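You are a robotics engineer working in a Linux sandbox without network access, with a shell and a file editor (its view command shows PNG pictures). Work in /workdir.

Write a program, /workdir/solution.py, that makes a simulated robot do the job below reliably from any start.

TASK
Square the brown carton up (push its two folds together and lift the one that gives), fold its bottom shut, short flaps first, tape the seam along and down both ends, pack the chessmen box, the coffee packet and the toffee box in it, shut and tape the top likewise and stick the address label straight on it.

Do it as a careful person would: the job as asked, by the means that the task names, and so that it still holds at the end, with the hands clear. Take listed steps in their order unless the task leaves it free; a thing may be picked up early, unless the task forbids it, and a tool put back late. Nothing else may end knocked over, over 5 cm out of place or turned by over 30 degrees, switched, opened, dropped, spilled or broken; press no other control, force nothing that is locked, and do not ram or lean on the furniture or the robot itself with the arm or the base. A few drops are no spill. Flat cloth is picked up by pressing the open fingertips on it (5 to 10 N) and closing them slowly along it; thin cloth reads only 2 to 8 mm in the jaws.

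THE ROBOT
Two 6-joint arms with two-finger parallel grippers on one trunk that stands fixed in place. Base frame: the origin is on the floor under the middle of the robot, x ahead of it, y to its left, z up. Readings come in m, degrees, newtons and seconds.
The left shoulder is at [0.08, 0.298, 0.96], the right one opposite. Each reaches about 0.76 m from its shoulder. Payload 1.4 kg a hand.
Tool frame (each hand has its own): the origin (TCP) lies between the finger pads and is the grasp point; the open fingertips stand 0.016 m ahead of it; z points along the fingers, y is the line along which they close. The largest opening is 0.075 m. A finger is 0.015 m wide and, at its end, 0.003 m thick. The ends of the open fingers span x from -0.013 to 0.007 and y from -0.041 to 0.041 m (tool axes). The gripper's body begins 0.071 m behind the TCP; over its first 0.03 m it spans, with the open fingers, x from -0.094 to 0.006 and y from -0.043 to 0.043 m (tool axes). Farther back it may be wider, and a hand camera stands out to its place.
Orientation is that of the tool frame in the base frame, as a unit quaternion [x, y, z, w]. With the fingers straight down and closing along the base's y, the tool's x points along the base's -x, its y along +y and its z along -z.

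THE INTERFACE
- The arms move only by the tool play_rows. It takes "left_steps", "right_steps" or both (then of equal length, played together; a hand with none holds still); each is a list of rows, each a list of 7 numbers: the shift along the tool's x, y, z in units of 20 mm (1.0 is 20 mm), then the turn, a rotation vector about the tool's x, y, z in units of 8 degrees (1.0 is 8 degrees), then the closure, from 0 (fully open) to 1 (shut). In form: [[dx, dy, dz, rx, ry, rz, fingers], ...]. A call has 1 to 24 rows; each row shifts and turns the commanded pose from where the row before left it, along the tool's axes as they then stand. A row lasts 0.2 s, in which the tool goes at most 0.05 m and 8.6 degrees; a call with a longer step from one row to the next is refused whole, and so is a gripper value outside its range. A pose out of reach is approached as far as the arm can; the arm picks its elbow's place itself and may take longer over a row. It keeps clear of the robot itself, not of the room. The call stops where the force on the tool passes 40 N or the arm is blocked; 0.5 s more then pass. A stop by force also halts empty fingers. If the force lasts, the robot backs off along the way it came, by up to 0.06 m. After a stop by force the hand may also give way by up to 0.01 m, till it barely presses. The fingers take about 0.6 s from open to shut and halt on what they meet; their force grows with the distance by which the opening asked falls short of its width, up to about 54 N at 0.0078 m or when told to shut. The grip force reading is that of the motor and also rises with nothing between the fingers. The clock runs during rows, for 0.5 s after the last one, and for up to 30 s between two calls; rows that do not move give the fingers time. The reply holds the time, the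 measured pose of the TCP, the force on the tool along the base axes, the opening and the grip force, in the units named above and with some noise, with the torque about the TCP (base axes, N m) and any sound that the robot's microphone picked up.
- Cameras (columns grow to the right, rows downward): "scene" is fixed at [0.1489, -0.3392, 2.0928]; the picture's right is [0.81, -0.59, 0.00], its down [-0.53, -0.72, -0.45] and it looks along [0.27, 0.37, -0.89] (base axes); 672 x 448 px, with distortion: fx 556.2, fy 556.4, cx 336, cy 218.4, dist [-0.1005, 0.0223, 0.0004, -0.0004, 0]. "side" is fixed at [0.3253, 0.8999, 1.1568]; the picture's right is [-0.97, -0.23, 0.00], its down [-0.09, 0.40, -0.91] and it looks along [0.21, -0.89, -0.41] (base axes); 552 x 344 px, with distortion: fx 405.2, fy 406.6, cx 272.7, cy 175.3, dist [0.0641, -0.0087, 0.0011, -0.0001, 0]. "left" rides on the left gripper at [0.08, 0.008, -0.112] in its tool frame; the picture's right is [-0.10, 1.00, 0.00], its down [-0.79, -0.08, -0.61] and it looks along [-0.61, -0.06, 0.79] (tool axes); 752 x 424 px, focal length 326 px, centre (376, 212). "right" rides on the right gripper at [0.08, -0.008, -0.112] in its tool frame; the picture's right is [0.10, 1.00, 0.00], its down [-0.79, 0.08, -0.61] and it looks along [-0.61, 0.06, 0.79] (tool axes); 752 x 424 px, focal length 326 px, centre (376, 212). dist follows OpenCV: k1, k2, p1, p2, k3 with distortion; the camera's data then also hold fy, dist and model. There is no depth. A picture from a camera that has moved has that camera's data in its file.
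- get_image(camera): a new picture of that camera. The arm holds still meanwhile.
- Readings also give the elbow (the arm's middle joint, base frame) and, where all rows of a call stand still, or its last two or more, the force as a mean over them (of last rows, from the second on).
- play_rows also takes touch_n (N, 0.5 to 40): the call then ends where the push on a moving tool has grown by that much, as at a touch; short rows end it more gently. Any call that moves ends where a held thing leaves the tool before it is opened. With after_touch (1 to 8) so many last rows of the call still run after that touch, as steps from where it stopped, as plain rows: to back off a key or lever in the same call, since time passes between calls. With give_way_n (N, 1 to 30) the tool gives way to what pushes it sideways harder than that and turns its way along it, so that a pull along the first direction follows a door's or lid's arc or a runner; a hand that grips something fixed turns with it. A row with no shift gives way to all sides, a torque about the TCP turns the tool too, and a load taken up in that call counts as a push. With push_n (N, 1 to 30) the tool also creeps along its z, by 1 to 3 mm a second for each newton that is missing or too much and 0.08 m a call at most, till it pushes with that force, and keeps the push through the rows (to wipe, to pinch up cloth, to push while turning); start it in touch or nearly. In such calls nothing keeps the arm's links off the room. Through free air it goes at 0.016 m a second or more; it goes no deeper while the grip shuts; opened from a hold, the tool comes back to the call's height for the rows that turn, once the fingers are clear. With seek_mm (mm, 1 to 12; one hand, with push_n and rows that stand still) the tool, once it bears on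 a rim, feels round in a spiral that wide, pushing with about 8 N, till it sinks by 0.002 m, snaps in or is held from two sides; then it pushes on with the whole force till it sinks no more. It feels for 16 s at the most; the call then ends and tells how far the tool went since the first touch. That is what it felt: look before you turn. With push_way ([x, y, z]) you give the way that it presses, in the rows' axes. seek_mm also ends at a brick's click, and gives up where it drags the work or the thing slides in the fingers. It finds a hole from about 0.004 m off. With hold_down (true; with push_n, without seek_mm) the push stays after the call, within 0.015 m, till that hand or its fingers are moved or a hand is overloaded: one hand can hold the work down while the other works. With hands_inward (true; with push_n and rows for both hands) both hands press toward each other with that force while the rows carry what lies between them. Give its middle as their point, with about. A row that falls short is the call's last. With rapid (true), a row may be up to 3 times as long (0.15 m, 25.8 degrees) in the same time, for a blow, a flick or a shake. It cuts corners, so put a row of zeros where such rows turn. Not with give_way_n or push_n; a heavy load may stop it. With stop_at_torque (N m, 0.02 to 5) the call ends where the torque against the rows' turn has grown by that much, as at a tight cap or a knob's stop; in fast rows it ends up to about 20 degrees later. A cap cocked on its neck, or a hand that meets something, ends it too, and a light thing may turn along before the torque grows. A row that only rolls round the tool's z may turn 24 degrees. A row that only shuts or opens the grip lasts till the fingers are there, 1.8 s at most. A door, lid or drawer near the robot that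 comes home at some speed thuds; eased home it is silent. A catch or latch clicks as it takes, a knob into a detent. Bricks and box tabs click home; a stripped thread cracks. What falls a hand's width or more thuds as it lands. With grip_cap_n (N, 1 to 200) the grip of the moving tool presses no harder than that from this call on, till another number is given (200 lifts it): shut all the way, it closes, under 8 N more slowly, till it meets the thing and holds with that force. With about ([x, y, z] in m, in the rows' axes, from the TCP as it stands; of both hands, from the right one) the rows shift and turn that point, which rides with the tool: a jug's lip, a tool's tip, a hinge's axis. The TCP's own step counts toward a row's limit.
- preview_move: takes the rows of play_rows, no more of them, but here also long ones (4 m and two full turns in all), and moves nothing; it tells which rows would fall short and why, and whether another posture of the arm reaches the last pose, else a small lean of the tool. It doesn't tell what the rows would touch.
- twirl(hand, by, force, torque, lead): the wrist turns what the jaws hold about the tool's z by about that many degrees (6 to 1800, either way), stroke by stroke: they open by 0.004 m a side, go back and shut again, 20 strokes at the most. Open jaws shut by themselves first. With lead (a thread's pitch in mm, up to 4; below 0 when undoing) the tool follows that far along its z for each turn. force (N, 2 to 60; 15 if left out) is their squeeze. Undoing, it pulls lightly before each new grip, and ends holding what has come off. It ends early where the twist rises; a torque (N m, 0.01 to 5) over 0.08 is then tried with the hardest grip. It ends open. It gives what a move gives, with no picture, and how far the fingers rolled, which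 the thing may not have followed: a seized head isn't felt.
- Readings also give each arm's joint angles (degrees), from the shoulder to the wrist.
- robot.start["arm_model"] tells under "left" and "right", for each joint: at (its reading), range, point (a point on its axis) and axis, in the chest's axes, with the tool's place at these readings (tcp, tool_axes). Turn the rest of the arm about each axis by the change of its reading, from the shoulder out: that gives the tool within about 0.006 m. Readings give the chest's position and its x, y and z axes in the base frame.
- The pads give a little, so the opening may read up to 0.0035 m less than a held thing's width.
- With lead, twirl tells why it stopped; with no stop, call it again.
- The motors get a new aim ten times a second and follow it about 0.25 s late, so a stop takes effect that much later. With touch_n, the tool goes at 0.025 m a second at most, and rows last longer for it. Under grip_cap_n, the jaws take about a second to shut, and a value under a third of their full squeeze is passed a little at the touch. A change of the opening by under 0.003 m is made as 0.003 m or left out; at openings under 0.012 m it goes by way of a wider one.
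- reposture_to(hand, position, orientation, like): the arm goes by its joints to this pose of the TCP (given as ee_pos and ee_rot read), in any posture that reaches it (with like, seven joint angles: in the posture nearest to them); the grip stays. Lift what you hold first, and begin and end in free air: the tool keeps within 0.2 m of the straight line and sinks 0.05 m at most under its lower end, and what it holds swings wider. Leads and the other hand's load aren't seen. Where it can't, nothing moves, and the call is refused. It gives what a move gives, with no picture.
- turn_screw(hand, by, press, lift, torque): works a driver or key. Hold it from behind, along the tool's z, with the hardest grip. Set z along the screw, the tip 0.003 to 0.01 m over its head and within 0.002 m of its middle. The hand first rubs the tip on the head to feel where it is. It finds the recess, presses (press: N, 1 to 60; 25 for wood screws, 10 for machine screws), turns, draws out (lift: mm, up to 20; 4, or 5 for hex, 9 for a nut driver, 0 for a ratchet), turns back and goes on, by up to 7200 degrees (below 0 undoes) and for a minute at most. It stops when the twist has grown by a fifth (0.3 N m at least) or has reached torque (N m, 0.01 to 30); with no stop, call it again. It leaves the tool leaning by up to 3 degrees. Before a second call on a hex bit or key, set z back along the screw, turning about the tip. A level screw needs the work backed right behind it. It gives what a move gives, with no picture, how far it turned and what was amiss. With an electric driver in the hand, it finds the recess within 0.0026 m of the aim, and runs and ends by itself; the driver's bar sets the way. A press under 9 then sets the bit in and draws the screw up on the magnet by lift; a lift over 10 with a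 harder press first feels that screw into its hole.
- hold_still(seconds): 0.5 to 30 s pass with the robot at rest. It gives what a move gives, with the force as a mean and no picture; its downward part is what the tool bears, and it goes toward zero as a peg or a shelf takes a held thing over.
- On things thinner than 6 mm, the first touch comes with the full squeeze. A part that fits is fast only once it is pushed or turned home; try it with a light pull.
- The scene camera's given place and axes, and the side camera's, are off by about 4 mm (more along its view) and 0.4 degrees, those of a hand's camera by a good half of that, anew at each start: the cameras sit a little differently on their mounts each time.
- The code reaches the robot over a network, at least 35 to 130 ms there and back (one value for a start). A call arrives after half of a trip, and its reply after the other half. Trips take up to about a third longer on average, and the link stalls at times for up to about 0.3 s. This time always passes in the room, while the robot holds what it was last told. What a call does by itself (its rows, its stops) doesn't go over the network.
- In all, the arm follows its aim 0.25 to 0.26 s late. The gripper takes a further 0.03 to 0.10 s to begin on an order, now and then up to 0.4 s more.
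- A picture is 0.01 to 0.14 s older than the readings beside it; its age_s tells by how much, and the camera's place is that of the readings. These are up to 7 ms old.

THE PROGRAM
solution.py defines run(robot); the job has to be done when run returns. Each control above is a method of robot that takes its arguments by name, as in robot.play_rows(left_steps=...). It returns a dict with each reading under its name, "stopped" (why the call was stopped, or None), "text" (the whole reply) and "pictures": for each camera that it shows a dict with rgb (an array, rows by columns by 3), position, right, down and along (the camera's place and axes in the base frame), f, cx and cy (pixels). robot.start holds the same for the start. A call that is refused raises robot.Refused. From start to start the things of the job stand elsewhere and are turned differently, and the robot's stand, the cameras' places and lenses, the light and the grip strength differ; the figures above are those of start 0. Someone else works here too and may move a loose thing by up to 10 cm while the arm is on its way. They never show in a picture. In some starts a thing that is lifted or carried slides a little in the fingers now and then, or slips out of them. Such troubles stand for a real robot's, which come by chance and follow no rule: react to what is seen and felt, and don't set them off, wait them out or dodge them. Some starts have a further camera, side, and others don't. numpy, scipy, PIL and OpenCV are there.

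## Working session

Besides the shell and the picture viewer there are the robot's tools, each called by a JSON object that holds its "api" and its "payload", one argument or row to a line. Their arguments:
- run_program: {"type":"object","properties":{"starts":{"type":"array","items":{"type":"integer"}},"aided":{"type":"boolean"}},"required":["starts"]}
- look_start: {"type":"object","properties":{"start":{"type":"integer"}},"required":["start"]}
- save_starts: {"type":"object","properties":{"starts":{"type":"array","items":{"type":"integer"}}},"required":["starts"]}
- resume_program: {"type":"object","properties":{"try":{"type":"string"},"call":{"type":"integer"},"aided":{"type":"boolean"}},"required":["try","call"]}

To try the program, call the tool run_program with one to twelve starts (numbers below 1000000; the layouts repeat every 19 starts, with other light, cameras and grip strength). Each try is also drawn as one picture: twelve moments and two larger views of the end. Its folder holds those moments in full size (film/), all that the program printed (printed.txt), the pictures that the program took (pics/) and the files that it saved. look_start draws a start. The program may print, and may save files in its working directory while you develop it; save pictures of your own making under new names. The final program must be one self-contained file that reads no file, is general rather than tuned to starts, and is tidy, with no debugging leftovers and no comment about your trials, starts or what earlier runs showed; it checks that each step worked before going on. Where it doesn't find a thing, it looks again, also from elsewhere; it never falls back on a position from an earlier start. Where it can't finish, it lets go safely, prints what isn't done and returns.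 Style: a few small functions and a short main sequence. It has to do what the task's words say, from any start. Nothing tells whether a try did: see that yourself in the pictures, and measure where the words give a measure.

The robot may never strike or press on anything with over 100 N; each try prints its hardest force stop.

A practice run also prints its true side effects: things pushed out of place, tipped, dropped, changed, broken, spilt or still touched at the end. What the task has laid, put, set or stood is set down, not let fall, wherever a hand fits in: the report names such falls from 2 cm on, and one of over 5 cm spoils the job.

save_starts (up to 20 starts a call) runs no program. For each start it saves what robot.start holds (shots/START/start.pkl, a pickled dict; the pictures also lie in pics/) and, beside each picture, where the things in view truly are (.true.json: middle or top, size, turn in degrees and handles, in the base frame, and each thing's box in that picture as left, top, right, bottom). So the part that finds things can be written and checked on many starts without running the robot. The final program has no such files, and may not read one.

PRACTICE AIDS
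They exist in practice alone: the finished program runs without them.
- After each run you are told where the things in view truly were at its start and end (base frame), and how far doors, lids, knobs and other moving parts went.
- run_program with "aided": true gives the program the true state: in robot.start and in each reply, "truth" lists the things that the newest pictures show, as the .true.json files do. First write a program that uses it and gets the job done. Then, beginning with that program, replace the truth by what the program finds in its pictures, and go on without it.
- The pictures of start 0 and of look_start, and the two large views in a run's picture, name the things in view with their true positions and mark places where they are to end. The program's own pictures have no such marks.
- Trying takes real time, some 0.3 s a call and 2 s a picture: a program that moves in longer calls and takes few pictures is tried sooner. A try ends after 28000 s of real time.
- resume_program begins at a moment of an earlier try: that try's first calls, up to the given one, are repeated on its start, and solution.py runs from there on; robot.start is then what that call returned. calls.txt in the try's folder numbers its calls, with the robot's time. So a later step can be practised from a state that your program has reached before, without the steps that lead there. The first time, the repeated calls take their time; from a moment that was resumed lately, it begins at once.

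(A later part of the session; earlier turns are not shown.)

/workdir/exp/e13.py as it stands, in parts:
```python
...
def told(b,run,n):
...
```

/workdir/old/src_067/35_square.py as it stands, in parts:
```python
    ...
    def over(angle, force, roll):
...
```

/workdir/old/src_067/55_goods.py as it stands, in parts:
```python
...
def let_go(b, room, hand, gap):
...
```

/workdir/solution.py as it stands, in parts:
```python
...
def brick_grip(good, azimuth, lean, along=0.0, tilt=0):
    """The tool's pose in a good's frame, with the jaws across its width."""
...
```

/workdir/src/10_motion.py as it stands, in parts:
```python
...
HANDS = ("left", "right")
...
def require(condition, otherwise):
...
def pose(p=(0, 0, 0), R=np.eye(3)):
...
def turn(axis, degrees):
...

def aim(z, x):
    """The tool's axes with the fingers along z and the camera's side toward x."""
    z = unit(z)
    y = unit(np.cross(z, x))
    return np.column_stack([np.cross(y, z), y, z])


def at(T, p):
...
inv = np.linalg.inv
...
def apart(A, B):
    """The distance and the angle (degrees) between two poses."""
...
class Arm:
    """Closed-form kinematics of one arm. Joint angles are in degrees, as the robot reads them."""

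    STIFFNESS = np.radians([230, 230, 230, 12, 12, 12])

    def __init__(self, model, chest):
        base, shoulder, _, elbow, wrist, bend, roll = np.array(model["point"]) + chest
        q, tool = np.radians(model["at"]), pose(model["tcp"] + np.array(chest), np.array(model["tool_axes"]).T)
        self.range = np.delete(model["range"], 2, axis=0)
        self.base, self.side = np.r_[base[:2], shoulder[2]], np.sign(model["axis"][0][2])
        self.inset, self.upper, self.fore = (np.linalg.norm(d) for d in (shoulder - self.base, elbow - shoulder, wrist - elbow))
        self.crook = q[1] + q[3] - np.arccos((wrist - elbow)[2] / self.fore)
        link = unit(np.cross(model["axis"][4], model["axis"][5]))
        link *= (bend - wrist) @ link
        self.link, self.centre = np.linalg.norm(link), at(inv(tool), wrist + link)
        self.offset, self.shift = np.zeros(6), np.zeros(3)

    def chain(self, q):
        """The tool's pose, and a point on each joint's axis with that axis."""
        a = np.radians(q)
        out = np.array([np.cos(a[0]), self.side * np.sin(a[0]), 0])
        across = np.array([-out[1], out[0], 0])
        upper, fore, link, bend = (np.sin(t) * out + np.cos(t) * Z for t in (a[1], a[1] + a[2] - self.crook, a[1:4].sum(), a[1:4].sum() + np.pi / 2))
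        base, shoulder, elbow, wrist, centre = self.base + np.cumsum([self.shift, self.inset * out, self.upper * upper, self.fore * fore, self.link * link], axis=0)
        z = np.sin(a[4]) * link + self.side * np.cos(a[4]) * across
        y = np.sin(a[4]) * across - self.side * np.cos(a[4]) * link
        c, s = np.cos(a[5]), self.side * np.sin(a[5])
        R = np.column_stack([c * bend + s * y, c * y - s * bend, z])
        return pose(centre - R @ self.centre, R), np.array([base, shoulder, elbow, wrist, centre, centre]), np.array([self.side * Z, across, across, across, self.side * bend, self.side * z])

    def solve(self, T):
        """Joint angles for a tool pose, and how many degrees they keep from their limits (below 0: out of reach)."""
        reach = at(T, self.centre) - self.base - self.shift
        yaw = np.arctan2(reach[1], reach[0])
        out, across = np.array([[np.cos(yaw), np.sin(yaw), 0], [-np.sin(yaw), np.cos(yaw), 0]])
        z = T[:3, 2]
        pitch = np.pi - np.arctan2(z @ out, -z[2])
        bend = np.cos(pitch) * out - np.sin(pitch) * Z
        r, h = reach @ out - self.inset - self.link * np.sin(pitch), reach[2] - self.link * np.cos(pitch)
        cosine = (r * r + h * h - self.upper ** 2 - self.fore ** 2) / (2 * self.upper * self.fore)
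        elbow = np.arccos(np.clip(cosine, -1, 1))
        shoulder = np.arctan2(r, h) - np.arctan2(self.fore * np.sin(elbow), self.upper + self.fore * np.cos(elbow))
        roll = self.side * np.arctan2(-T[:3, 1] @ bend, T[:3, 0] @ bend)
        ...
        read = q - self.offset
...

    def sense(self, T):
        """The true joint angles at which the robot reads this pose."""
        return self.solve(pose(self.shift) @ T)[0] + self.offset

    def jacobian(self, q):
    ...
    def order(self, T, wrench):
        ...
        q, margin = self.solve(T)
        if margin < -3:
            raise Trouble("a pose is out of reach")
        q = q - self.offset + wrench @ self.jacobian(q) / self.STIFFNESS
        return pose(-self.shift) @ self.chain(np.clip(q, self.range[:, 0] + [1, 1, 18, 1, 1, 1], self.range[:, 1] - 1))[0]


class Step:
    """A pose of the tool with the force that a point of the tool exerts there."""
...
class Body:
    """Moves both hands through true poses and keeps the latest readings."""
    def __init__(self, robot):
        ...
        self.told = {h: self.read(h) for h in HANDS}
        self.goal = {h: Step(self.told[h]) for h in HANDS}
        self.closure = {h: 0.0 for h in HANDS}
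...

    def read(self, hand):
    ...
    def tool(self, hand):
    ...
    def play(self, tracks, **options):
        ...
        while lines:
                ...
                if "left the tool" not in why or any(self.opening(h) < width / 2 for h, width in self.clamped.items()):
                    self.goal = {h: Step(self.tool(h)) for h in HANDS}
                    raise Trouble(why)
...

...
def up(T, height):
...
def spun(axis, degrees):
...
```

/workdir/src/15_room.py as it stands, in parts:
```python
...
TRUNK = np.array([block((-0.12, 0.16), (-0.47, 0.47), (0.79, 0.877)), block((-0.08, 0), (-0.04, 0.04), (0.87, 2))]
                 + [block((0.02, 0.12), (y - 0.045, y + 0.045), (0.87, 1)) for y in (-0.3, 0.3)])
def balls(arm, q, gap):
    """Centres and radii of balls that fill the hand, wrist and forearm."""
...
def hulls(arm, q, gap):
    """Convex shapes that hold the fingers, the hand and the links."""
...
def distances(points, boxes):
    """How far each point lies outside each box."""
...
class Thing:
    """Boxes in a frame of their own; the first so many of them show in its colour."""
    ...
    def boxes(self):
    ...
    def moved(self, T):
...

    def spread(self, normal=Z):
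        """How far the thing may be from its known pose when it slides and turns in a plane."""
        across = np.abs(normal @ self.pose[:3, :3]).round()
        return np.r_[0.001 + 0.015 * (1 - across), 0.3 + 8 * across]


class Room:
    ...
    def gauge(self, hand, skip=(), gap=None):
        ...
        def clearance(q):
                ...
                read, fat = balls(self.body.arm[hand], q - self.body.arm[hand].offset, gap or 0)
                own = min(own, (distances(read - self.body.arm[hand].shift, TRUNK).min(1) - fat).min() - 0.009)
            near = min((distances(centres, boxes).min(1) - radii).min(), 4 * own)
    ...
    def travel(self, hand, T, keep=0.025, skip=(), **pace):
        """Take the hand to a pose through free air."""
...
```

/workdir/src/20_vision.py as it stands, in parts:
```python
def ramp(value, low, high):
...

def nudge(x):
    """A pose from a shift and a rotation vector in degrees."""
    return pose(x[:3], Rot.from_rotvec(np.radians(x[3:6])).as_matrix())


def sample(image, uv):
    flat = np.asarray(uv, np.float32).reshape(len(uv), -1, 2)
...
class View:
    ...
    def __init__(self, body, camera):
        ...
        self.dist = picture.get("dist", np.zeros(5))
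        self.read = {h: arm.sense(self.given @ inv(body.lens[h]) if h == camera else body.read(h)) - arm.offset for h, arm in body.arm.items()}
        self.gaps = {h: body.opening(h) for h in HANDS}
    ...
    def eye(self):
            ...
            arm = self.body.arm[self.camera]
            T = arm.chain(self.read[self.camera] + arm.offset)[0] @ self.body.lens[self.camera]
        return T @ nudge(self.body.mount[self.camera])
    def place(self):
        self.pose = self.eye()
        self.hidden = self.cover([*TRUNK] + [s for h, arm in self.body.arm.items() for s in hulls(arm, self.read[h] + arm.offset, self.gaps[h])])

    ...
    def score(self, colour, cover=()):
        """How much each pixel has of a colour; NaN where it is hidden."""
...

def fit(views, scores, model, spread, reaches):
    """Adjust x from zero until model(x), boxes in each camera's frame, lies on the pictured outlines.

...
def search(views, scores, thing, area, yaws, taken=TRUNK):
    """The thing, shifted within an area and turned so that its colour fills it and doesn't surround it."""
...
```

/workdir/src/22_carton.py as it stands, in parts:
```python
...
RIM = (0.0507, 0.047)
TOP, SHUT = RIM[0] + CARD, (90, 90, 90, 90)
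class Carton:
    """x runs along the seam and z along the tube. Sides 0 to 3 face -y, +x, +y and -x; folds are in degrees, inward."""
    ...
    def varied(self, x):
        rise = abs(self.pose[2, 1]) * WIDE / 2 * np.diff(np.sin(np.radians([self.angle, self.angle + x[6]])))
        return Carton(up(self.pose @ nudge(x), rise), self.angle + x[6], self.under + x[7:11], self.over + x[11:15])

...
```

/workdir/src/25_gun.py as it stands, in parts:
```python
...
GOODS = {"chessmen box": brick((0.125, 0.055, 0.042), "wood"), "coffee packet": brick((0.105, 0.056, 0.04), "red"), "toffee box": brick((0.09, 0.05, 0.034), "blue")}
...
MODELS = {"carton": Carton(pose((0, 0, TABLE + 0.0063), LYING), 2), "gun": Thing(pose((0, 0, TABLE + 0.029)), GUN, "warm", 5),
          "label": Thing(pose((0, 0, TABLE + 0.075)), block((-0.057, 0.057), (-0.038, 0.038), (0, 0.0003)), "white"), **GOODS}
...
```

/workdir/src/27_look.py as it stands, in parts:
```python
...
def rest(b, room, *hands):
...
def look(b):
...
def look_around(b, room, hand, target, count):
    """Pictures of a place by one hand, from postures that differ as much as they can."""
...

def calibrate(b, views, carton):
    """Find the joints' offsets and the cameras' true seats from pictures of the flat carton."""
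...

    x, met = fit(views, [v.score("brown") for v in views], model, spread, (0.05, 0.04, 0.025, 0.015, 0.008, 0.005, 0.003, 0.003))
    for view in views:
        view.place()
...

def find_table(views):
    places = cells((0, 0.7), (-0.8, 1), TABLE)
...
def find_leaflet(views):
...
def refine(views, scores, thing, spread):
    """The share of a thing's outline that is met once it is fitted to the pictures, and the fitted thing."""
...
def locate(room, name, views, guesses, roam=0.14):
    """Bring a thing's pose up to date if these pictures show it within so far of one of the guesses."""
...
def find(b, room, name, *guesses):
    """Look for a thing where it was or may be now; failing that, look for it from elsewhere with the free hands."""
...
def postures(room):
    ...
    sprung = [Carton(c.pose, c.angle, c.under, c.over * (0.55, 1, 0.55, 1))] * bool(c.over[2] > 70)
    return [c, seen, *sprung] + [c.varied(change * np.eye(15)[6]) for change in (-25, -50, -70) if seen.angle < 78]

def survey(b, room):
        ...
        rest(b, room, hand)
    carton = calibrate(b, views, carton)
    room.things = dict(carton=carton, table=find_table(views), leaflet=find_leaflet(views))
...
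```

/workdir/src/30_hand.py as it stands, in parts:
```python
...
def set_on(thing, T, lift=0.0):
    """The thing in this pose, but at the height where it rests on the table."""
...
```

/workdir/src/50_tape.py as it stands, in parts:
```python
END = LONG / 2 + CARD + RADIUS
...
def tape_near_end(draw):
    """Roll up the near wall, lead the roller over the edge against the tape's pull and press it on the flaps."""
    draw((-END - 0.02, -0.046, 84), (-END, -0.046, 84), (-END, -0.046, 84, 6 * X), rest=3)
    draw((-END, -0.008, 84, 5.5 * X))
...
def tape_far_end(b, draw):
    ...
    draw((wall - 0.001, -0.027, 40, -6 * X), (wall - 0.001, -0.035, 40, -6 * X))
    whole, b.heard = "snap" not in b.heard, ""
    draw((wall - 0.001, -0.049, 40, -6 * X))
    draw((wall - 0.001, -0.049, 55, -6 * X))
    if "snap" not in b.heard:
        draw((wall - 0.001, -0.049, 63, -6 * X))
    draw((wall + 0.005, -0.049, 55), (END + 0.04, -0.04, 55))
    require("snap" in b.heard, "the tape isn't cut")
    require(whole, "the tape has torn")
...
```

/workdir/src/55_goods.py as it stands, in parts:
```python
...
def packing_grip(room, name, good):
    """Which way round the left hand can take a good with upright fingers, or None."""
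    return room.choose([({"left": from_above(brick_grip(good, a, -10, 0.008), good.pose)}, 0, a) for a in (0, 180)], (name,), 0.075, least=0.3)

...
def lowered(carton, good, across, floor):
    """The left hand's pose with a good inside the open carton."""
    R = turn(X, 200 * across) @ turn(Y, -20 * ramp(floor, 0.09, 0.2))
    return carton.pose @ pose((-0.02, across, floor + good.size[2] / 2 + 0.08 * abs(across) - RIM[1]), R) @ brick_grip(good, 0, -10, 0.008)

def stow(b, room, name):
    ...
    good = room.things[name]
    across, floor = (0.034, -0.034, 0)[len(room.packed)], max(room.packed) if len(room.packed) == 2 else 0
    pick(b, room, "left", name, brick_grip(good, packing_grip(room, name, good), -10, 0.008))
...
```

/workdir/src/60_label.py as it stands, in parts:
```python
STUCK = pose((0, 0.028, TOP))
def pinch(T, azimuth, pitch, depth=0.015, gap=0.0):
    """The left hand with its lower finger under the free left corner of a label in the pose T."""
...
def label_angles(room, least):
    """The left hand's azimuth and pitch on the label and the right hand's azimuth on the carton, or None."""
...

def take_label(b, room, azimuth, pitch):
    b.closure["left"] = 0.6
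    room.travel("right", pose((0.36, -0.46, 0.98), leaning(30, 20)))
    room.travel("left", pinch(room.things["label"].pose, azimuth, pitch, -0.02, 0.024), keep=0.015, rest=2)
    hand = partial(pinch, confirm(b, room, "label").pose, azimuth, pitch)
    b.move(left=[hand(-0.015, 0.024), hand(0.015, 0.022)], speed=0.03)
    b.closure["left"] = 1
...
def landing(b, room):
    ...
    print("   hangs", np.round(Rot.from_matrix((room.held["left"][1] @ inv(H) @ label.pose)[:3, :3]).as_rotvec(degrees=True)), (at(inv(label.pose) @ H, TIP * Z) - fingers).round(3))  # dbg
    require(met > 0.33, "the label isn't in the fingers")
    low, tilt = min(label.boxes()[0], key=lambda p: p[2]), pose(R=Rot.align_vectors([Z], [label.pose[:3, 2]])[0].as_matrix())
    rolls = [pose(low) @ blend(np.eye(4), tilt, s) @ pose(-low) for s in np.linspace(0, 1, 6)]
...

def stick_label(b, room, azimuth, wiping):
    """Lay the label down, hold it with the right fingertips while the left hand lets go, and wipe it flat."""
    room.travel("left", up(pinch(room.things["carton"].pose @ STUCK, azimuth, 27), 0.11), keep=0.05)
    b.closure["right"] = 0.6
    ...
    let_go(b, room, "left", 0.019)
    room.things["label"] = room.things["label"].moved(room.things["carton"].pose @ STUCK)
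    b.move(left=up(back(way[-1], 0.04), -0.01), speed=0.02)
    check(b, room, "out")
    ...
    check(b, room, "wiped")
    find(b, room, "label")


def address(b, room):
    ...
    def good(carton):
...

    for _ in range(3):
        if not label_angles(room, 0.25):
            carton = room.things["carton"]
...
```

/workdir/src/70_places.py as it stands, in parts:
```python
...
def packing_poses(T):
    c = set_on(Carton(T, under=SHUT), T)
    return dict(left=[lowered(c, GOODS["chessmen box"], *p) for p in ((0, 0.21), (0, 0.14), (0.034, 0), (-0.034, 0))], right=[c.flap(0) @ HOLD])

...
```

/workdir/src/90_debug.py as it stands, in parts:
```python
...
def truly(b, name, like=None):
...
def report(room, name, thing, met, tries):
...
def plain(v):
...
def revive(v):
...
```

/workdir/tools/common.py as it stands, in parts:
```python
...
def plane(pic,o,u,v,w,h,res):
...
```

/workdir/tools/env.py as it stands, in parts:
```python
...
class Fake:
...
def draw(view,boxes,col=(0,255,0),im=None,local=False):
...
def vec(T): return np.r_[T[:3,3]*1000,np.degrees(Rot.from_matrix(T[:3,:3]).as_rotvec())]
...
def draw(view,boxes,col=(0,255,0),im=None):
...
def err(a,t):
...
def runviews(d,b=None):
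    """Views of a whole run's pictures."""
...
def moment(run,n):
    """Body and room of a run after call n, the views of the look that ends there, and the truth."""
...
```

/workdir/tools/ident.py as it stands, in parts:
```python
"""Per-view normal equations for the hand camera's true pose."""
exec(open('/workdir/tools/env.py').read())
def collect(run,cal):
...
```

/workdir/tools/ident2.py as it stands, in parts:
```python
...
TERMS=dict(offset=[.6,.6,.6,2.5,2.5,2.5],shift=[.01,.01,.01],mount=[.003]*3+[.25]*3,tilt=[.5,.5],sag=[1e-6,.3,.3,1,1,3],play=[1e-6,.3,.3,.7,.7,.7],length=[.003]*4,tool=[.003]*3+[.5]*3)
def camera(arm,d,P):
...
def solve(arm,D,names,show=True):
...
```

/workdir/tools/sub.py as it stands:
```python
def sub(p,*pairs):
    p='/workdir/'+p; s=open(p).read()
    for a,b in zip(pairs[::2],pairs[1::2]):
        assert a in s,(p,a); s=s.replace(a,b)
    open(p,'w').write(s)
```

```bash
cd /workdir; cat > /tmp/a.py <<'E'
__name__='x'
exec(open('/workdir/tools/ident.py').read()); exec(open('/workdir/tools/ident2.py').read())
ALL={}
for s in map(int,sys.argv[1].split(',')):
    C=pickle.load(open('/workdir/v/cal68.pkl','rb'))[s]; b=Body(Fake(s))
    for h in HANDS: b.arm[h].offset,b.arm[h].shift=C[0][h]
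    b.mount=C[1]; _g=glob.glob; glob.glob=lambda p:_g(p[:-1] if p.endswith(f'start{s}*') else p); D=collect(f'068_start{s}',b); glob.glob=_g
    for h in HANDS:
        E=[d for d in D if d['h']==h]; print(s,h[0],len(E),end=' '); solve(b.arm[h],E,['offset','shift','mount','tilt'])
    pickle.dump((plain(b.arm),D),open(f'/workdir/v/ident68_{s}.pkl','wb'))
E
python3 /tmp/a.py 0,1,2,3,4,5 > /tmp/a.txt & python3 /tmp/a.py 7,8,11,13,14,16 > /tmp/b.txt; wait; cat /tmp/a.txt /tmp/b.txt
```

```text
0 l 8 cost 37 med 2.7 offset=[-0.4 0.1 0.1 1.4 -0.8 -5.5] shift=[ 5.8 -3.8 -5.3] tilt=[ 0.21 -0.49]
0 r 8 cost 20 med 2.1 offset=[ 0.2 0.6 -0.1 -0.4 0.3 2.3] shift=[ 1.8 -3.7 -3.7] tilt=[ 0.03 -0.64]
1 l 8 cost 35 med 3.7 offset=[-0.1 0.1 0.1 1.7 -1. 0.8] shift=[ 8.2 2.2 -3.9] tilt=[ 0.23 -0.6 ]
1 r 8 cost 38 med 3.2 offset=[-0.3 1. 0.6 1.9 -1.3 2. ] shift=[12.2 -4. -4.9] tilt=[ 0.32 -1.21]
2 l 8 cost 62 med 3.5 offset=[ 0.7 -0.3 1.1 3. 1.1 0.1] shift=[16.5 2.8 -8.5] tilt=[-0.18 -0.85]
2 r 7 cost 29 med 2.8 offset=[-0.8 0.7 0.1 -0. -2.5 0.9] shift=[-0.5 -3.4 -0.4] tilt=[-0.34 -0.72]
3 l 8 cost 43 med 3.2 offset=[-0.2 0.5 -0.7 -2.9 -1. -1.5] shift=[-15. 1.3 -1. ] tilt=[-0.06 -0.31]
3 r 8 cost 40 med 2.5 offset=[-0.4 1.4 0. -4.1 1.3 -2. ] shift=[-16.8 7.3 9.1] tilt=[-0.19 -0.18]
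4 l 8 cost 24 med 2.5 offset=[-0. 0.6 0.4 0.4 -0.6 1.3] shift=[ 7.7 1.9 -2.2] tilt=[-0.1 -0.17]
4 r 8 cost 25 med 2.8 offset=[ 0.6 0.4 0. -2.3 3.5 2.9] shift=[-11.2 1.5 1.3] tilt=[ 0.12 -0.43]
5 l 8 cost 29 med 2.7 offset=[ 0.6 0.7 -0.2 -0. 3.3 -3.4] shift=[ 0.3 -7.2 -2.3] tilt=[-0.37 -0.76]
5 r 8 cost 32 med 2.5 offset=[-0.4 1.2 0.1 -3. -0.3 -3.9] shift=[-13.3 0.6 3.4] tilt=[ 0.28 -0.53]
7 l 8 cost 43 med 3.5 offset=[ 0.2 0.1 -0.4 -2.2 1.8 -2.9] shift=[-11.4 -4.6 -4.3] tilt=[-0.42 -0.36]
7 r 8 cost 19 med 2.1 offset=[-0.5 0.6 0.7 -0.2 -2.6 1.8] shift=[ 3.9 -5.3 -1.1] tilt=[-0.19 -0.75]
8 l 8 cost 40 med 3.8 offset=[ 0.1 0.7 0.6 2. 0.2 -1.1] shift=[11. -0.5 -1.9] tilt=[ 0.13 -0.91]
8 r 8 cost 26 med 2.9 offset=[ 0.2 -0.3 -0.5 2.4 -0.8 -0.1] shift=[ 9.1 -3.2 -8.6] tilt=[-0.51 -0.51]
11 l 8 cost 34 med 3.3 offset=[-0.1 0.8 0.2 -3.7 -0.9 -2.6] shift=[-12.9 1.1 0.8] tilt=[ 0.25 -0.75]
11 r 7 cost 14 med 1.4 offset=[-0.2 0.2 0. -1.5 -1.2 -1.5] shift=[-6.1 -2.5 1.8] tilt=[-0.19 -0.39]
13 l 8 cost 32 med 2.0 offset=[ 0.1 0.5 0.3 -0.9 0.3 0.3] shift=[-2. 1.9 -3.3] tilt=[-0.26 -0.95]
13 r 8 cost 25 med 2.2 offset=[ 0.7 0.9 -0.2 2. 2.1 -2.2] shift=[9.4 1.3 0. ] tilt=[ 0.16 -0.43]
14 l 8 cost 57 med 6.3 offset=[ 0.4 0.3 0.3 -3.3 0.7 3. ] shift=[-9.7 6. 2.5] tilt=[-0.59 -0.15]
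14 r 8 cost 26 med 2.1 offset=[ 0.8 0.4 -0.5 1.5 2.3 -1.1] shift=[ 4. 1.8 -6.5] tilt=[-0.15 -0.49]
16 l 8 cost 32 med 3.1 offset=[-1. 0.7 0.1 -0.4 -3.6 -1.9] shift=[ 0.9 4.5 -0.1] tilt=[ 0.25 -0.66]
16 r 8 cost 25 med 2.2 offset=[-1.1 1. -0.1 1.2 -3.4 -1.3] shift=[ 4.2 -3.1 -4.2] tilt=[-0.07 -0.98]
```

```bash
cd /workdir; cat > tools/ident3.py <<'E'
__name__='x'
exec(open('/workdir/tools/ident2.py').read())
sets=[]
for f in sorted(glob.glob('/workdir/v/ident*.pkl')):
    if '68_16' in f: continue
    arms,D=pickle.load(open(f,'rb')); arms=revive(arms)
    for h in HANDS: sets.append((f[16:-4]+h[0],arms[h],[d for d in D if d['h']==h and not d['load']]))
TERMS.update(tilt=[1,1],shift=[.015,.01,.01],length=[.005]*4); own=['offset','shift','mount','tilt']; com=['sag','play','length']; names=own+com
S=np.concatenate([TERMS[n] for n in names]); cut=np.cumsum([len(TERMS[n]) for n in names]); LIN=[]
for tag,arm,D in sets:
    P,e=solve(arm,D,own,False); x0=np.r_[np.concatenate([P[n] for n in own]),np.zeros(16)]/S
    f=lambda x:np.concatenate([d['U']@(vec(inv(d['cam'])@camera(arm,d,dict(zip(names,np.split(x*S,cut[:-1])))))/[1e3,1e3,1e3,1,1,1]-d['x0']) for d in D])
    r=f(x0); J=np.column_stack([(f(x0+0.01*e)-r)/0.01 for e in np.eye(len(S))]); LIN.append((tag,r-J@x0,J))
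pickle.dump((LIN,S),open('/workdir/v/lin.pkl','wb'))
no=cut[3]
for use in ([],range(0,6),range(6,12),range(12),range(16)):
    use=no+np.array(use,int); n=len(LIN)*no+len(use); A=np.vstack([np.hstack([np.zeros((len(r),k*no)),J[:,:no],np.zeros((len(r),(len(LIN)-k-1)*no)),J[:,use]]) for k,(_,r,J) in enumerate(LIN)]); r=np.concatenate([l[1] for l in LIN]); w=np.ones(len(r))
    for _ in range(12): H=A.T*w@A+np.eye(n); x=-np.linalg.solve(H,A.T@(w*r)); e=r+A@x; w=1/(1+e**2/4)
    X_=x[:len(LIN)*no].reshape(-1,no)*S[:no]*np.where(S[:no]<0.02,1000,1)
    print('cost',round(2*np.log(1+e**2/4).sum()+x@x/2),'common',(x[len(LIN)*no:]*S[use]).round(3)); print('   mean',X_.mean(0).round(1)); print('   std ',X_.std(0).round(1))
E
python3 tools/ident3.py | sed 's/ \+/ /g'
```

```text
cost 1014 common []
 mean [-0. 0.6 0.1 -0.3 -0.1 -0.6 -0.4 -0.2 -2.4 0.5 -0. -1.2 -0.2 -0.1 -0. -0.1 -0.7]
 std [0.5 0.4 0.4 2.1 1.9 2.2 9.5 3.8 3.5 1.7 1.4 2.6 0.1 0.1 0.1 0.3 0.3]
cost 916 common [-0. 0.05 0.068 0.374 0.609 0.327]
 mean [-0. 0.1 -0. -0.4 -0.1 -0.6 -0.1 -0.3 -1.6 0.4 -0. -0.6 -0. -0. -0. -0. -0.7]
 std [0.6 0.4 0.4 2.2 1.9 2.2 9.5 3.7 3.4 1.6 1.2 2.2 0.1 0.1 0.1 0.2 0.3]
cost 938 common [-0. 0.212 0.052 0.133 0.16 0.05 ]
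 mean [ 0. 0.4 0. -0.3 -0.1 -0.5 -0.6 -0.3 -1.4 0.5 -0.6 -0.4 -0.1 -0. -0. -0. -0.8]
 std [0.5 0.4 0.4 2.1 1.9 2.2 9.4 3.7 3.4 1.6 1.5 2.4 0.1 0.1 0.1 0.3 0.3]
cost 882 common [-0. 0.04 0.067 0.254 0.168 -0.498 -0. 0.14 -0.02 0.067 0.169 0.062]
 mean [ 0. 0.1 -0. -0.4 -0.1 -0.6 -0.1 -0.3 -1.5 0.5 -0.3 -0.5 -0.1 -0. -0. -0. -0.7]
 std [0.5 0.4 0.4 2.1 1.9 2.2 9.4 3.5 3.3 1.5 1.4 2.2 0.1 0.1 0.1 0.3 0.3]
cost 880 common [-0. 0.045 0.072 0.306 0.089 -0.596 -0. 0.136 -0.001 0.07 0.176 0.062 -0. 0. 0. 0.001]
 mean [ 0. 0. -0. -0.5 -0.1 -0.6 -0.1 -0.4 -0.7 0.5 -0.2 -0.7 -0.1 -0. -0. 0. -0.7]
 std [0.5 0.4 0.4 2.1 1.9 2.2 9.4 3.6 3.3 1.5 1.4 2.2 0.1 0.1 0.1 0.3 0.3]
```

```bash
cd /workdir; python3 - <<'P'
import sys; sys.path.insert(0,'tools')
from sub import sub
sub('src/10_motion.py','''Joint angles are in degrees, as the robot reads them."""
''','''Joint angles are in degrees; the true ones differ from the readings, and the arm sits a little off its place."""
''','''12, 12, 12])
''','''12, 12, 12])
    WEIGHTS, SAG = np.array([0, 12.8, 8.8, 4.4, 0, 8.8]), np.array([0, 0.047, 0.055, 0.25, 0.25, 0])
''','''        self.offset, self.shift = np.zeros(6), np.zeros(3)
''','''        self.adjust(np.zeros(6), np.zeros(6))

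    def adjust(self, offset, seat):
        self.offset, self.seat = offset, pose(self.base) @ nudge(seat) @ spun(Y, -0.7) @ pose(-self.base)
        self.unseat = inv(self.seat)
''','np.cumsum([self.shift, ','np.cumsum([0 * Z, ',
'''        return pose(centre - R @ self.centre, R), np.array([base, shoulder, elbow, wrist, centre, centre]), np.array([self.side * Z, across, across, across, self.side * bend, self.side * z])
''','''        axes = np.array([self.side * Z, across, across, across, self.side * bend, self.side * z])
        return self.seat @ pose(centre - R @ self.centre, R), at(self.seat, [base, shoulder, elbow, wrist, centre, centre]), axes @ self.seat[:3, :3].T
''','''        reach = at(T, self.centre) - self.base - self.shift
''','''        T = self.unseat @ T
        reach = at(T, self.centre) - self.base
''','''    def sense(self, T):
        """The true joint angles at which the robot reads this pose."""
        return self.solve(pose(self.shift) @ T)[0] + self.offset
''','''    def droop(self, q):
        """How far each joint gives, unread, under the weight of the links beyond it."""
        T, points, axes = self.chain(q)
        levers = np.vstack([(points[:-1] + points[1:]) / 2, at(T, (-0.035, 0, -0.11))]) - points[:, None]
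        torque = np.triu(levers[..., 0] * axes[:, 1:2] - levers[..., 1] * axes[:, :1]) @ self.WEIGHTS
        return self.SAG * torque + 0.1 * np.tanh(torque / 0.15)

    def sense(self, T):
        """The true joint angles at which the robot reads this pose."""
        q = self.solve(self.seat @ T)[0] + self.offset
        return q + self.droop(q)
''','''q - self.offset + wrench''','''q - self.offset - self.droop(q) + wrench''','return pose(-self.shift) @ self.chain','return self.unseat @ self.chain',
'''def aim(z, x):''','''def nudge(x):
    """A pose from a shift and a rotation vector in degrees."""
    return pose(x[:3], Rot.from_rotvec(np.radians(x[3:6])).as_matrix())


def aim(z, x):''','''self.goal = {h: Step(self.told[h]) for h in HANDS}''','''self.goal = {h: Step(self.tool(h)) for h in HANDS}''')
sub('src/15_room.py','distances(read - self.body.arm[hand].shift, TRUNK)','distances(at(self.body.arm[hand].unseat, read), TRUNK)')
sub('src/20_vision.py','''def nudge(x):
    """A pose from a shift and a rotation vector in degrees."""
    return pose(x[:3], Rot.from_rotvec(np.radians(x[3:6])).as_matrix())


''','','''{h: arm.sense(self.given @ inv(body.lens[h]) if h == camera else body.read(h)) - arm.offset for h, arm in body.arm.items()}''','''{h: self.given @ inv(body.lens[h]) if h == camera else body.read(h) for h in HANDS}''',
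'arm.chain(self.read[self.camera] + arm.offset)','arm.chain(arm.sense(self.read[self.camera]))','hulls(arm, self.read[h] + arm.offset,','hulls(arm, arm.sense(self.read[h]),')
s=open('src/27_look.py').read()
a=s.index('def calibrate('); e=s.index('def find_table(')
s=s[:a]+'''def calibrate(b, views, things, reaches):
    """Find the joints' offsets and the arms' and cameras' true seats from pictures of flat things, and with them those things."""
    cameras = list(b.mount)
    seats = [[0.002, 0.002, 0.003] + [0.25] * 3 if c in HANDS else [0.004, 0.004, 0.008] + [0.4] * 3 for c in cameras]
    loose = [np.where(s[:6] > [0.005] * 3 + [1] * 3, s[:6], s[:6] / 4) for s in (thing.spread() for thing in things)]
    spread = np.ravel([[0.6, 0.5, 0.5, 2.5, 2.5, 2.5], [0.01, 0.004, 0.004, 0.35, 0.35, 0.01]] * 2 + seats + loose)

    def placed(x):
        return [thing.moved(thing.pose @ nudge(d)) for thing, d in zip(things, x.reshape(-1, 6)[-len(things):])]

    def model(x):
        x = x.reshape(-1, 6)
        b.arm["left"].adjust(*x[:2])
        b.arm["right"].adjust(*x[2:4])
        b.mount = dict(zip(cameras, x[4:]))
        return [at(eye, boxes) for boxes, eye in product([thing.boxes() for thing in placed(x)], [inv(view.eye()) for view in views])]

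    x, met = fit(views * len(things), [v.score(thing.colour) for thing in things for v in views], model, spread, reaches)
    for view in views:
        view.place()
    b.goal = {h: Step(b.tool(h)) for h in HANDS}
    print("calibrated", round(met, 2), *np.round(x.reshape(-1, 6)[:4] * ([[1] * 6, [1e3] * 3 + [1] * 3] * 2), 1))  # dbg
    require(met > 0.5, "the pictures don't agree")
    return placed(x)


'''+s[e:]
s=s.replace('def calibrate(b, views, things, reaches)','def calibrate(b, views, *things)').replace('model, spread, reaches)\n    for view','model, spread, (0.05, 0.04, 0.025, 0.015, 0.008, 0.005, 0.003, 0.003))\n    for view')
a=s.index('    carton = calibrate(')
s=s[:a]+'''    room.seen["carton"], = calibrate(b, views, carton)
    room.things = dict(room.seen, table=find_table(views), leaflet=find_leaflet(views))
    for name in ("gun", "label", *GOODS):
        guess = MODELS[name].moved(pose(carton.pose[:3, 3] * (1, 1, 0)) @ MODELS[name].pose)
        if not locate(room, name, views, [guess], roam=1):
            find(b, room, name, guess)
    for hand in HANDS:
        views += look_around(b, room, hand, room.things["label"].pose[:3, 3], 3)
        rest(b, room, hand)
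    room.things["carton"], room.things["label"] = calibrate(b, views, room.things["carton"], room.things["label"])
'''
open('src/27_look.py','w').write(s)
sub('tools/env.py','''    for h in HANDS: b.arm[h].offset,b.arm[h].shift=C[0][h]
    W=''','''    for h in HANDS: b.arm[h].adjust(C[0][h][0],np.r_[C[0][h][1],0,0,0])
    W=''')
P
cat > /tmp/a.py <<'E'
exec(open('/workdir/tools/env.py').read())
b,V,T=runviews('069_start16'); V=V[:20]; t0=time.time()
c=search(V[:4],[v.score("brown") for v in V[:4]],MODELS["carton"],((0.15,0.75),(-0.4,0.6)),range(-60,61,6))
c,=calibrate(b,V,c); print(c,time.time()-t0)
def ev():
 for n in (526,548):
  b2,room,W,T=moment('074',n); b2.arm,b2.mount=b.arm,b.mount; t=truly(b2,'label')
  for v in W:
    v.place()
    if v.camera!='side':
        met,l=refine([v],[v.score('white')],t,t.spread()); print(n,v.camera,round(met,2),err(l,t).round(1),end='; ')
  print()
 return W
ev(); b2,room,W,T=moment('074',526)
for v in W: v.body=b
t0=time.time(); calibrate(b,V+W[1:2],c,truly(b2,'label')); print(time.time()-t0); ev()
b,room,V,T=moment('074',323) if 0 else (b,None,0,0)
c=set_on(Carton(np.eye(4),under=SHUT),pose((0.38,0.245,0),turn(Z,48))); g=GOODS['chessmen box']
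for across in (.032,-.035):
  best=[]
  for x,lean,tilt in product(np.arange(-.03,.011,.005),(-10,-7,-4,0),(-8,-6,-4,0,2,4,6)):
    R=turn(X,tilt); T=c.pose@pose((x,across,0.004+g.size[2]/2+0.0004*abs(tilt)-RIM[1]),R)@brick_grip(g,0,lean,0.008); m=[]
    for z in (0,0.03,0.055):
        q,_=b.arm['left'].solve(up(T,z)); C,R=balls(b.arm['left'],q,0.06); D=(distances(C,c.boxes()[[0,2,3,5,6,8,9,11]])-R[:,None]).min(1); m.append([D[:23].min(),D[23:28].min(),D[28:84].min(),D[84:].min()])
    m=np.min(m,0)*1000; best.append((min(m+[0,0,8,12]),round(x,3),lean,tilt,m.round()))
  for o in sorted(best,key=lambda o:-o[0])[:4]: print(across,*o[1:])
E
sed -i 's/    b=object.__new__(Body); vars(b).update(st\[.body.\]);/    [a.adjust(a.offset,np.r_[a.shift,0,0,0]) for a in st["body"]["arm"].values() if hasattr(a,"shift")]\n&/' tools/env.py; python3 /tmp/a.py | sed 's/ \+/ /g'
```

```text
calibrated 0.87 [-0.9 0.2 -0. -0.4 -3.6 -1.8] [-0.9 4.1 -1.1 0. -0.2 0. ] [-0.9 -0.1 0.3 0.5 -3.3 -1.2] [ 3.6 -6.7 1. -0.1 0.2 -0. ]
[0.423 0.114 0.746] yaw=-90.0 z=0.00 a=2 un=[0 0 0 0] ov=[0 0 0 0] 3.2909250259399414
526 scene 1.0 [-2.3 -0.6 0. 0.2]; 526 right 1.0 [-0.3 -5.2 -0. 0.5]; 526 left 0.73 [ 4.2 -3.1 0.1 1.9]; 
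548 scene 1.0 [-2.3 -0.9 0. -0.3]; 548 right 1.0 [-0.3 -5.1 -0.1 0.3]; 548 left 0.64 [ 4.5 -3.7 0.1 -0.6]; 
calibrated 0.85 [-1. 0.3 -0. -0.5 -3.6 -1.6] [ 0.5 2.8 -0.7 0.2 -0.2 0. ] [-1. 0.1 0.2 0.6 -3.4 -1.3] [ 4.3 -4.3 1.7 -0.2 0.1 -0. ]
4.08307671546936
526 scene 1.0 [-1.1 -1.4 0. 0.2]; 526 right 1.0 [-0.4 -2.3 0.3 0.2]; 526 left 0.67 [ 2.7 -0.7 0. 0.2]; 
548 scene 1.0 [-1.2 -2. 0. -0.2]; 548 right 1.0 [-0.3 -2.3 0.3 0.2]; 548 left 0.44 [ 2. -0.5 0. -0.5]; 
0.032 0.0 0 6 [ 5. 7. 0. -2.]
0.032 0.0 0 4 [ 4. 7. -3. -0.]
0.032 -0.01 -4 6 [ 7. 6. -1. -8.]
0.032 -0.01 -4 4 [ 4. 6. -3. -7.]
-0.035 -0.01 -4 -8 [ 7. 6. -1. 1.]
-0.035 -0.015 -7 -8 [ 7. 9. -2. -5.]
-0.035 -0.01 -7 -8 [ 5. 14. -2. -5.]
-0.035 0.0 0 -8 [ 5. 7. -0. 7.]
```

```bash
cd /workdir; python3 - <<'P'
import sys; sys.path.insert(0,'tools')
from sub import sub
sub('src/15_room.py','np.r_[0.001 + 0.015 * (1 - across), 0.3 + 8 * across]','np.r_[0.00001 + 0.015 * (1 - across), 0.001 + 8 * across]',
'''    def spread(self, normal=Z):
        """How far the thing may be from its known pose when it slides and turns in a plane."""
        across = np.abs(normal @ self.pose[:3, :3]).round()''','''    def spread(self):
        """How far the thing may be from its known pose when it slides and turns on the table."""
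        across = np.abs(self.pose[2, :3]).round()''')
sub('src/22_carton.py','''    def spread(self, normal=Z):
        folds = np.r_[self.under, self.over]
        return np.r_[Thing.spread(self, normal), 0.3 + 8 * (folds[::2].max() < 80), 1 + 8 * (folds > 15)]''','''    def spread(self):
        shut = self.over.min() > 80
        return np.r_[Thing.spread(self), 0.001 + 8 * (self.under.min() < 80 and not shut), 0.001 + (1 + 8 * (self.over > 15)) * (not shut)]''',
'self.under + x[7:11], self.over + x[11:15]','self.under, self.over + x[7:]')
sub('src/27_look.py','np.eye(15)[6]','np.eye(11)[6]','''    loose = [np.where(s[:6] > [0.005] * 3 + [1] * 3, s[:6], s[:6] / 4) for s in (thing.spread() for thing in things)]
''','','seats + loose)','seats + [thing.spread()[:6] for thing in things])')
s=open('src/55_goods.py').read()
s=s.replace('-10, 0.008','-3, 0.008').replace('turn(X, 200 * across) @ turn(Y, -20 * ramp(floor, 0.09, 0.2))','turn(X, 180 * across - 0.7) @ turn(Y, -13 * ramp(floor, 0.09, 0.2))').replace('pose((-0.02, across, floor + good.size[2] / 2 + 0.08 * abs(across) - RIM[1]), R)','pose((-0.005, across, floor + good.size[2] / 2 + 0.18 * abs(across) - RIM[1]), R)').replace('(0.034, -0.034, 0)[len','(0.032, -0.035, 0)[len')
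open('src/55_goods.py','w').write(s)
sub('src/70_places.py','(0.034, 0), (-0.034, 0)','(0.032, 0), (-0.035, 0)')
sub('src/50_tape.py','''    draw((wall - 0.001, -0.049, 40, -6 * X))
    draw((wall - 0.001, -0.049, 55, -6 * X))
    if "snap" not in b.heard:
        draw((wall - 0.001, -0.049, 63, -6 * X))
    draw((wall + 0.005, -0.049, 55), (END + 0.04, -0.04, 55))
''','''    draw((wall - 0.001, -0.047, 40, -6 * X))
    b.heard = ""
    for slope in range(49, 66, 4):
        draw((wall - 0.001, -0.047, slope, -6 * X))
        if "snap" in b.heard:
            break
    draw((wall + 0.005, -0.047, slope), (END + 0.04, -0.04, 55))
''','''    whole, b.heard = "snap" not in b.heard, ""
''','''    whole = "snap" not in b.heard
''','''(-END - 0.02, -0.046, 84), (-END, -0.046, 84), (-END, -0.046, 84, 6 * X)''','''(-END - 0.02, -0.043, 84), (-END, -0.043, 84), (-END, -0.043, 84, 6 * X)''')
sub('src/60_label.py','''    room.travel("left", pinch(room.things["label"].pose, azimuth, pitch, -0.02, 0.024), keep=0.015, rest=2)''','''    room.travel("left", pinch(room.things["label"].pose, azimuth, pitch, -0.02, 0.012), keep=0.015, rest=2)''',
'[hand(-0.015, 0.024), hand(0.015, 0.022)]','[hand(-0.015, 0.012), hand(0.003, 0.012), hand(0.015, 0.022)]',
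'''    require(met > 0.33, "the label isn't in the fingers")
''','''    if met <= 0.33 and locate(room, "label", views, [room.things["label"]]):
        let_go(b, room, "left", 0.03)
    require(met > 0.33, "the label isn't in the fingers")
''','''def stick_label(b, room, azimuth, wiping):''','''def stick_label(b, room, wiping):''',
'''up(pinch(room.things["carton"].pose @ STUCK, azimuth, 27), 0.11), keep=0.05)''','''up(room.things["carton"].pose @ STUCK @ room.held["left"][1] @ spun(X, -27), 0.11), keep=0.05)''',
'''    room.things["label"] = room.things["label"].moved(room.things["carton"].pose @ STUCK)
''','''    del room.things["label"]
''','''    find(b, room, "label")
''','''

def check_label(b, room):
    views, place = look(b), MODELS["label"].moved(room.things["carton"].pose @ STUCK)
    met, label = refine(views, [v.score("white") for v in views], place, place.spread())
    report(room, "label", label, met, 0)  # dbg
    print("   label off", np.round(apart(label.pose, place.pose), 3))  # dbg
    require(met > 0.5 and apart(label.pose, place.pose)[1] < 10, "the label isn't straight on the carton")
''','''    for _ in range(3):
        if not label_angles(room, 0.25):''','''    if "label" not in room.things:
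        return check_label(b, room)
    for _ in range(3):
        if not room.held and not label_angles(room, 0.25):''','''    take_label(b, room, azimuth, pitch)
    stick_label(b, room, azimuth, wiping)
''','''    if not room.held:
        take_label(b, room, azimuth, pitch)
    stick_label(b, room, wiping)
    check_label(b, room)
''')
P
python3 - <<'P'
exec(open('/workdir/tools/env.py').read())
print(apart(pinch(np.eye(4),-100,27),pinch(np.eye(4),-100,0)@spun(X,-27)))
P
tools/dryall.sh 16,3 7,13 | cut -c1-1500; tools/mk.sh
```

```text
(np.float64(0.00046689072771181114), np.float64(0.0))

## 16;work [.41 .12] 48 (.98, .06);lying [.45 .11] 109 (1.0, .1);packing [.39 .25] 48 (.89, .0);flat [.4221 .1128] 0 .08 True (.97, .0); L gun [.42 .41] -> [.41 .57] -40 (1.0, .16); bring right 0 [.41 .12 .794] yaw=48.0 z=1.00 a=90 un=[90 90 90 90] ov=[0 0 0 0] -> [.39 .25] (1.0, .04); R chess [.53 -.23] -> [.42 -.06] 60 (1.0, .16); R coffee [.65 -.32] -> [.44 -.06] 20 (.92, .32); R toffee [.6 .01] -> [.5 .06] 60 (.49, .17); bring right 0 [.39 .25 .794] yaw=48.0 z=1.00 a=90 un=[90 90 90 90] ov=[0 0 0 0] -> [.41 .12] (1.0, .04);label -110 42 50; label off [. .]; 11 stick the labe 1s arms=8(address:103/stick_label:67) ; L gun [.41 .57] -> [.42 .41] 10 (1.0, .16);
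## 3;work [.4 .11] 48 (1.0, .09);lying [.44 .09] 115 (1.0, .11);packing [.38 .24] 48 (.7, .0);flat [.44 .12] -2 .08 False (1.0, .49); L gun [.33 .45] -> [.26 .6 ] -20 (1.0, .14); R chess [.48 -.12] -> [.56 -.36] 0 (1.0, .21); drag left right carton [.44 .16] -87 -> [.44 .12] -92; bring right 0 [.4 .11 .794] yaw=48.0 z=1.00 a=90 un=[90 90 90 90] ov=[0 0 0 0] -> [.38 .24] (1.0, .04); R chess [.56 -.36] -> [.44 -.06] 20 (1.0, .27); R coffee [.54 -.25] -> [.44 -.06] 20 (1.0, .21); 9 pack the toffe 5s arms=7(stow:64/pick:48) ; bring right 0 [.38 .24 .794] yaw=48.0 z=1.00 a=90 un=[90 90 90 90] ov=[0 0 0 0] -> [.4 .11] (1.0, .04);label -110 42 60; label off [. .]; 11 stick the labe 1s arms=9(address:103/stick_label:67) ; L gun [.26 .6 ] -> [.33 .45] 17 (1.0, .14);
## 7;work [.41 .11] 48 (1.0, .1);lying [.45 .09] 115 (1.0, .11);packing [.39 .24] 48 (.67, .0);flat [.42 .14] 6 .08 False (1.0, .58); L gun [.33 .46] -> [.32 .6 ] -30 (1.0, .15); R toffee [.47 -.13] -> [.48 -.16] 0 (.82, .04); drag left right carton [.37 .11] -43 -> [.42 .14] -84; bring right 0 [.41 .11 .794] yaw=48.0 z=1.00 a=90 un=[90 90 90 90] ov=[0 0 0 0] -> [.39 .24] (1.0, .04); R chess [.51 -.3 ] -> [.44 -.06] 20 (1.0, .19); R coffee [.6 -.11] -> [.46 -.04] 20 (.8, .23); R toffee [.48 -.16] -> [.44 -.06] 20 (.82, .09); bring right 0 [.39 .24 .794] yaw=48.0 z=1.00 a=90 un=[90 90 90 90] ov=[0 0 0 0] -> [.41 .11] (1.0, .04);label -110 42 60; label off [. .]; 11 stick the labe 1s arms=9(address:103/stick_label:67) ; L gun [.32 .6 ] -> [.33 .46] 28 (1.0, .15);
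## 13;work [.4 .14] 48 (.76, .05);lying [.44 .12] 115 (1.0, .11);packing [.38 .27] 48 (.93, .0);flat [.42 .18] -2 .08 False (1.0, .5); L gun [.36 .56] -> [.35 .63] -30 (1.0, .08); R chess [.44 -. ] -> [.36 -.28] 180 (.91, .52); drag left right carton [.44 .21] -100 -> [.4 .2] -84; bring right 0 [.4 .14 .794] yaw=48.0 z=1.00 a=90 un=[90 90 90 90] ov=[0 0 0 0] -> [.38 .27] (1.0, .04); R chess [.36 -.28] -> [.44 -.04] -160 (1.0, .18); R coffee [.56 -.13] -> [.44 -.02] 20 (1.0, .15); R toffee [.44 -.17] -> [.42 -.06] 60 (.79, .09); bring right 0 [.38 .27 .794] yaw=48.0 z=1.00 a=90 un=[90 90 90 90] ov=[0 0 0 0] -> [.4 .14] (1.0, .04);label -115 50 60; label off [. .]; 11 stick the labe 1s arms=8(address:103/stick_label:67) ; L gun [.35 .63] -> [.36 .56] 2 (1.0, .08);
```

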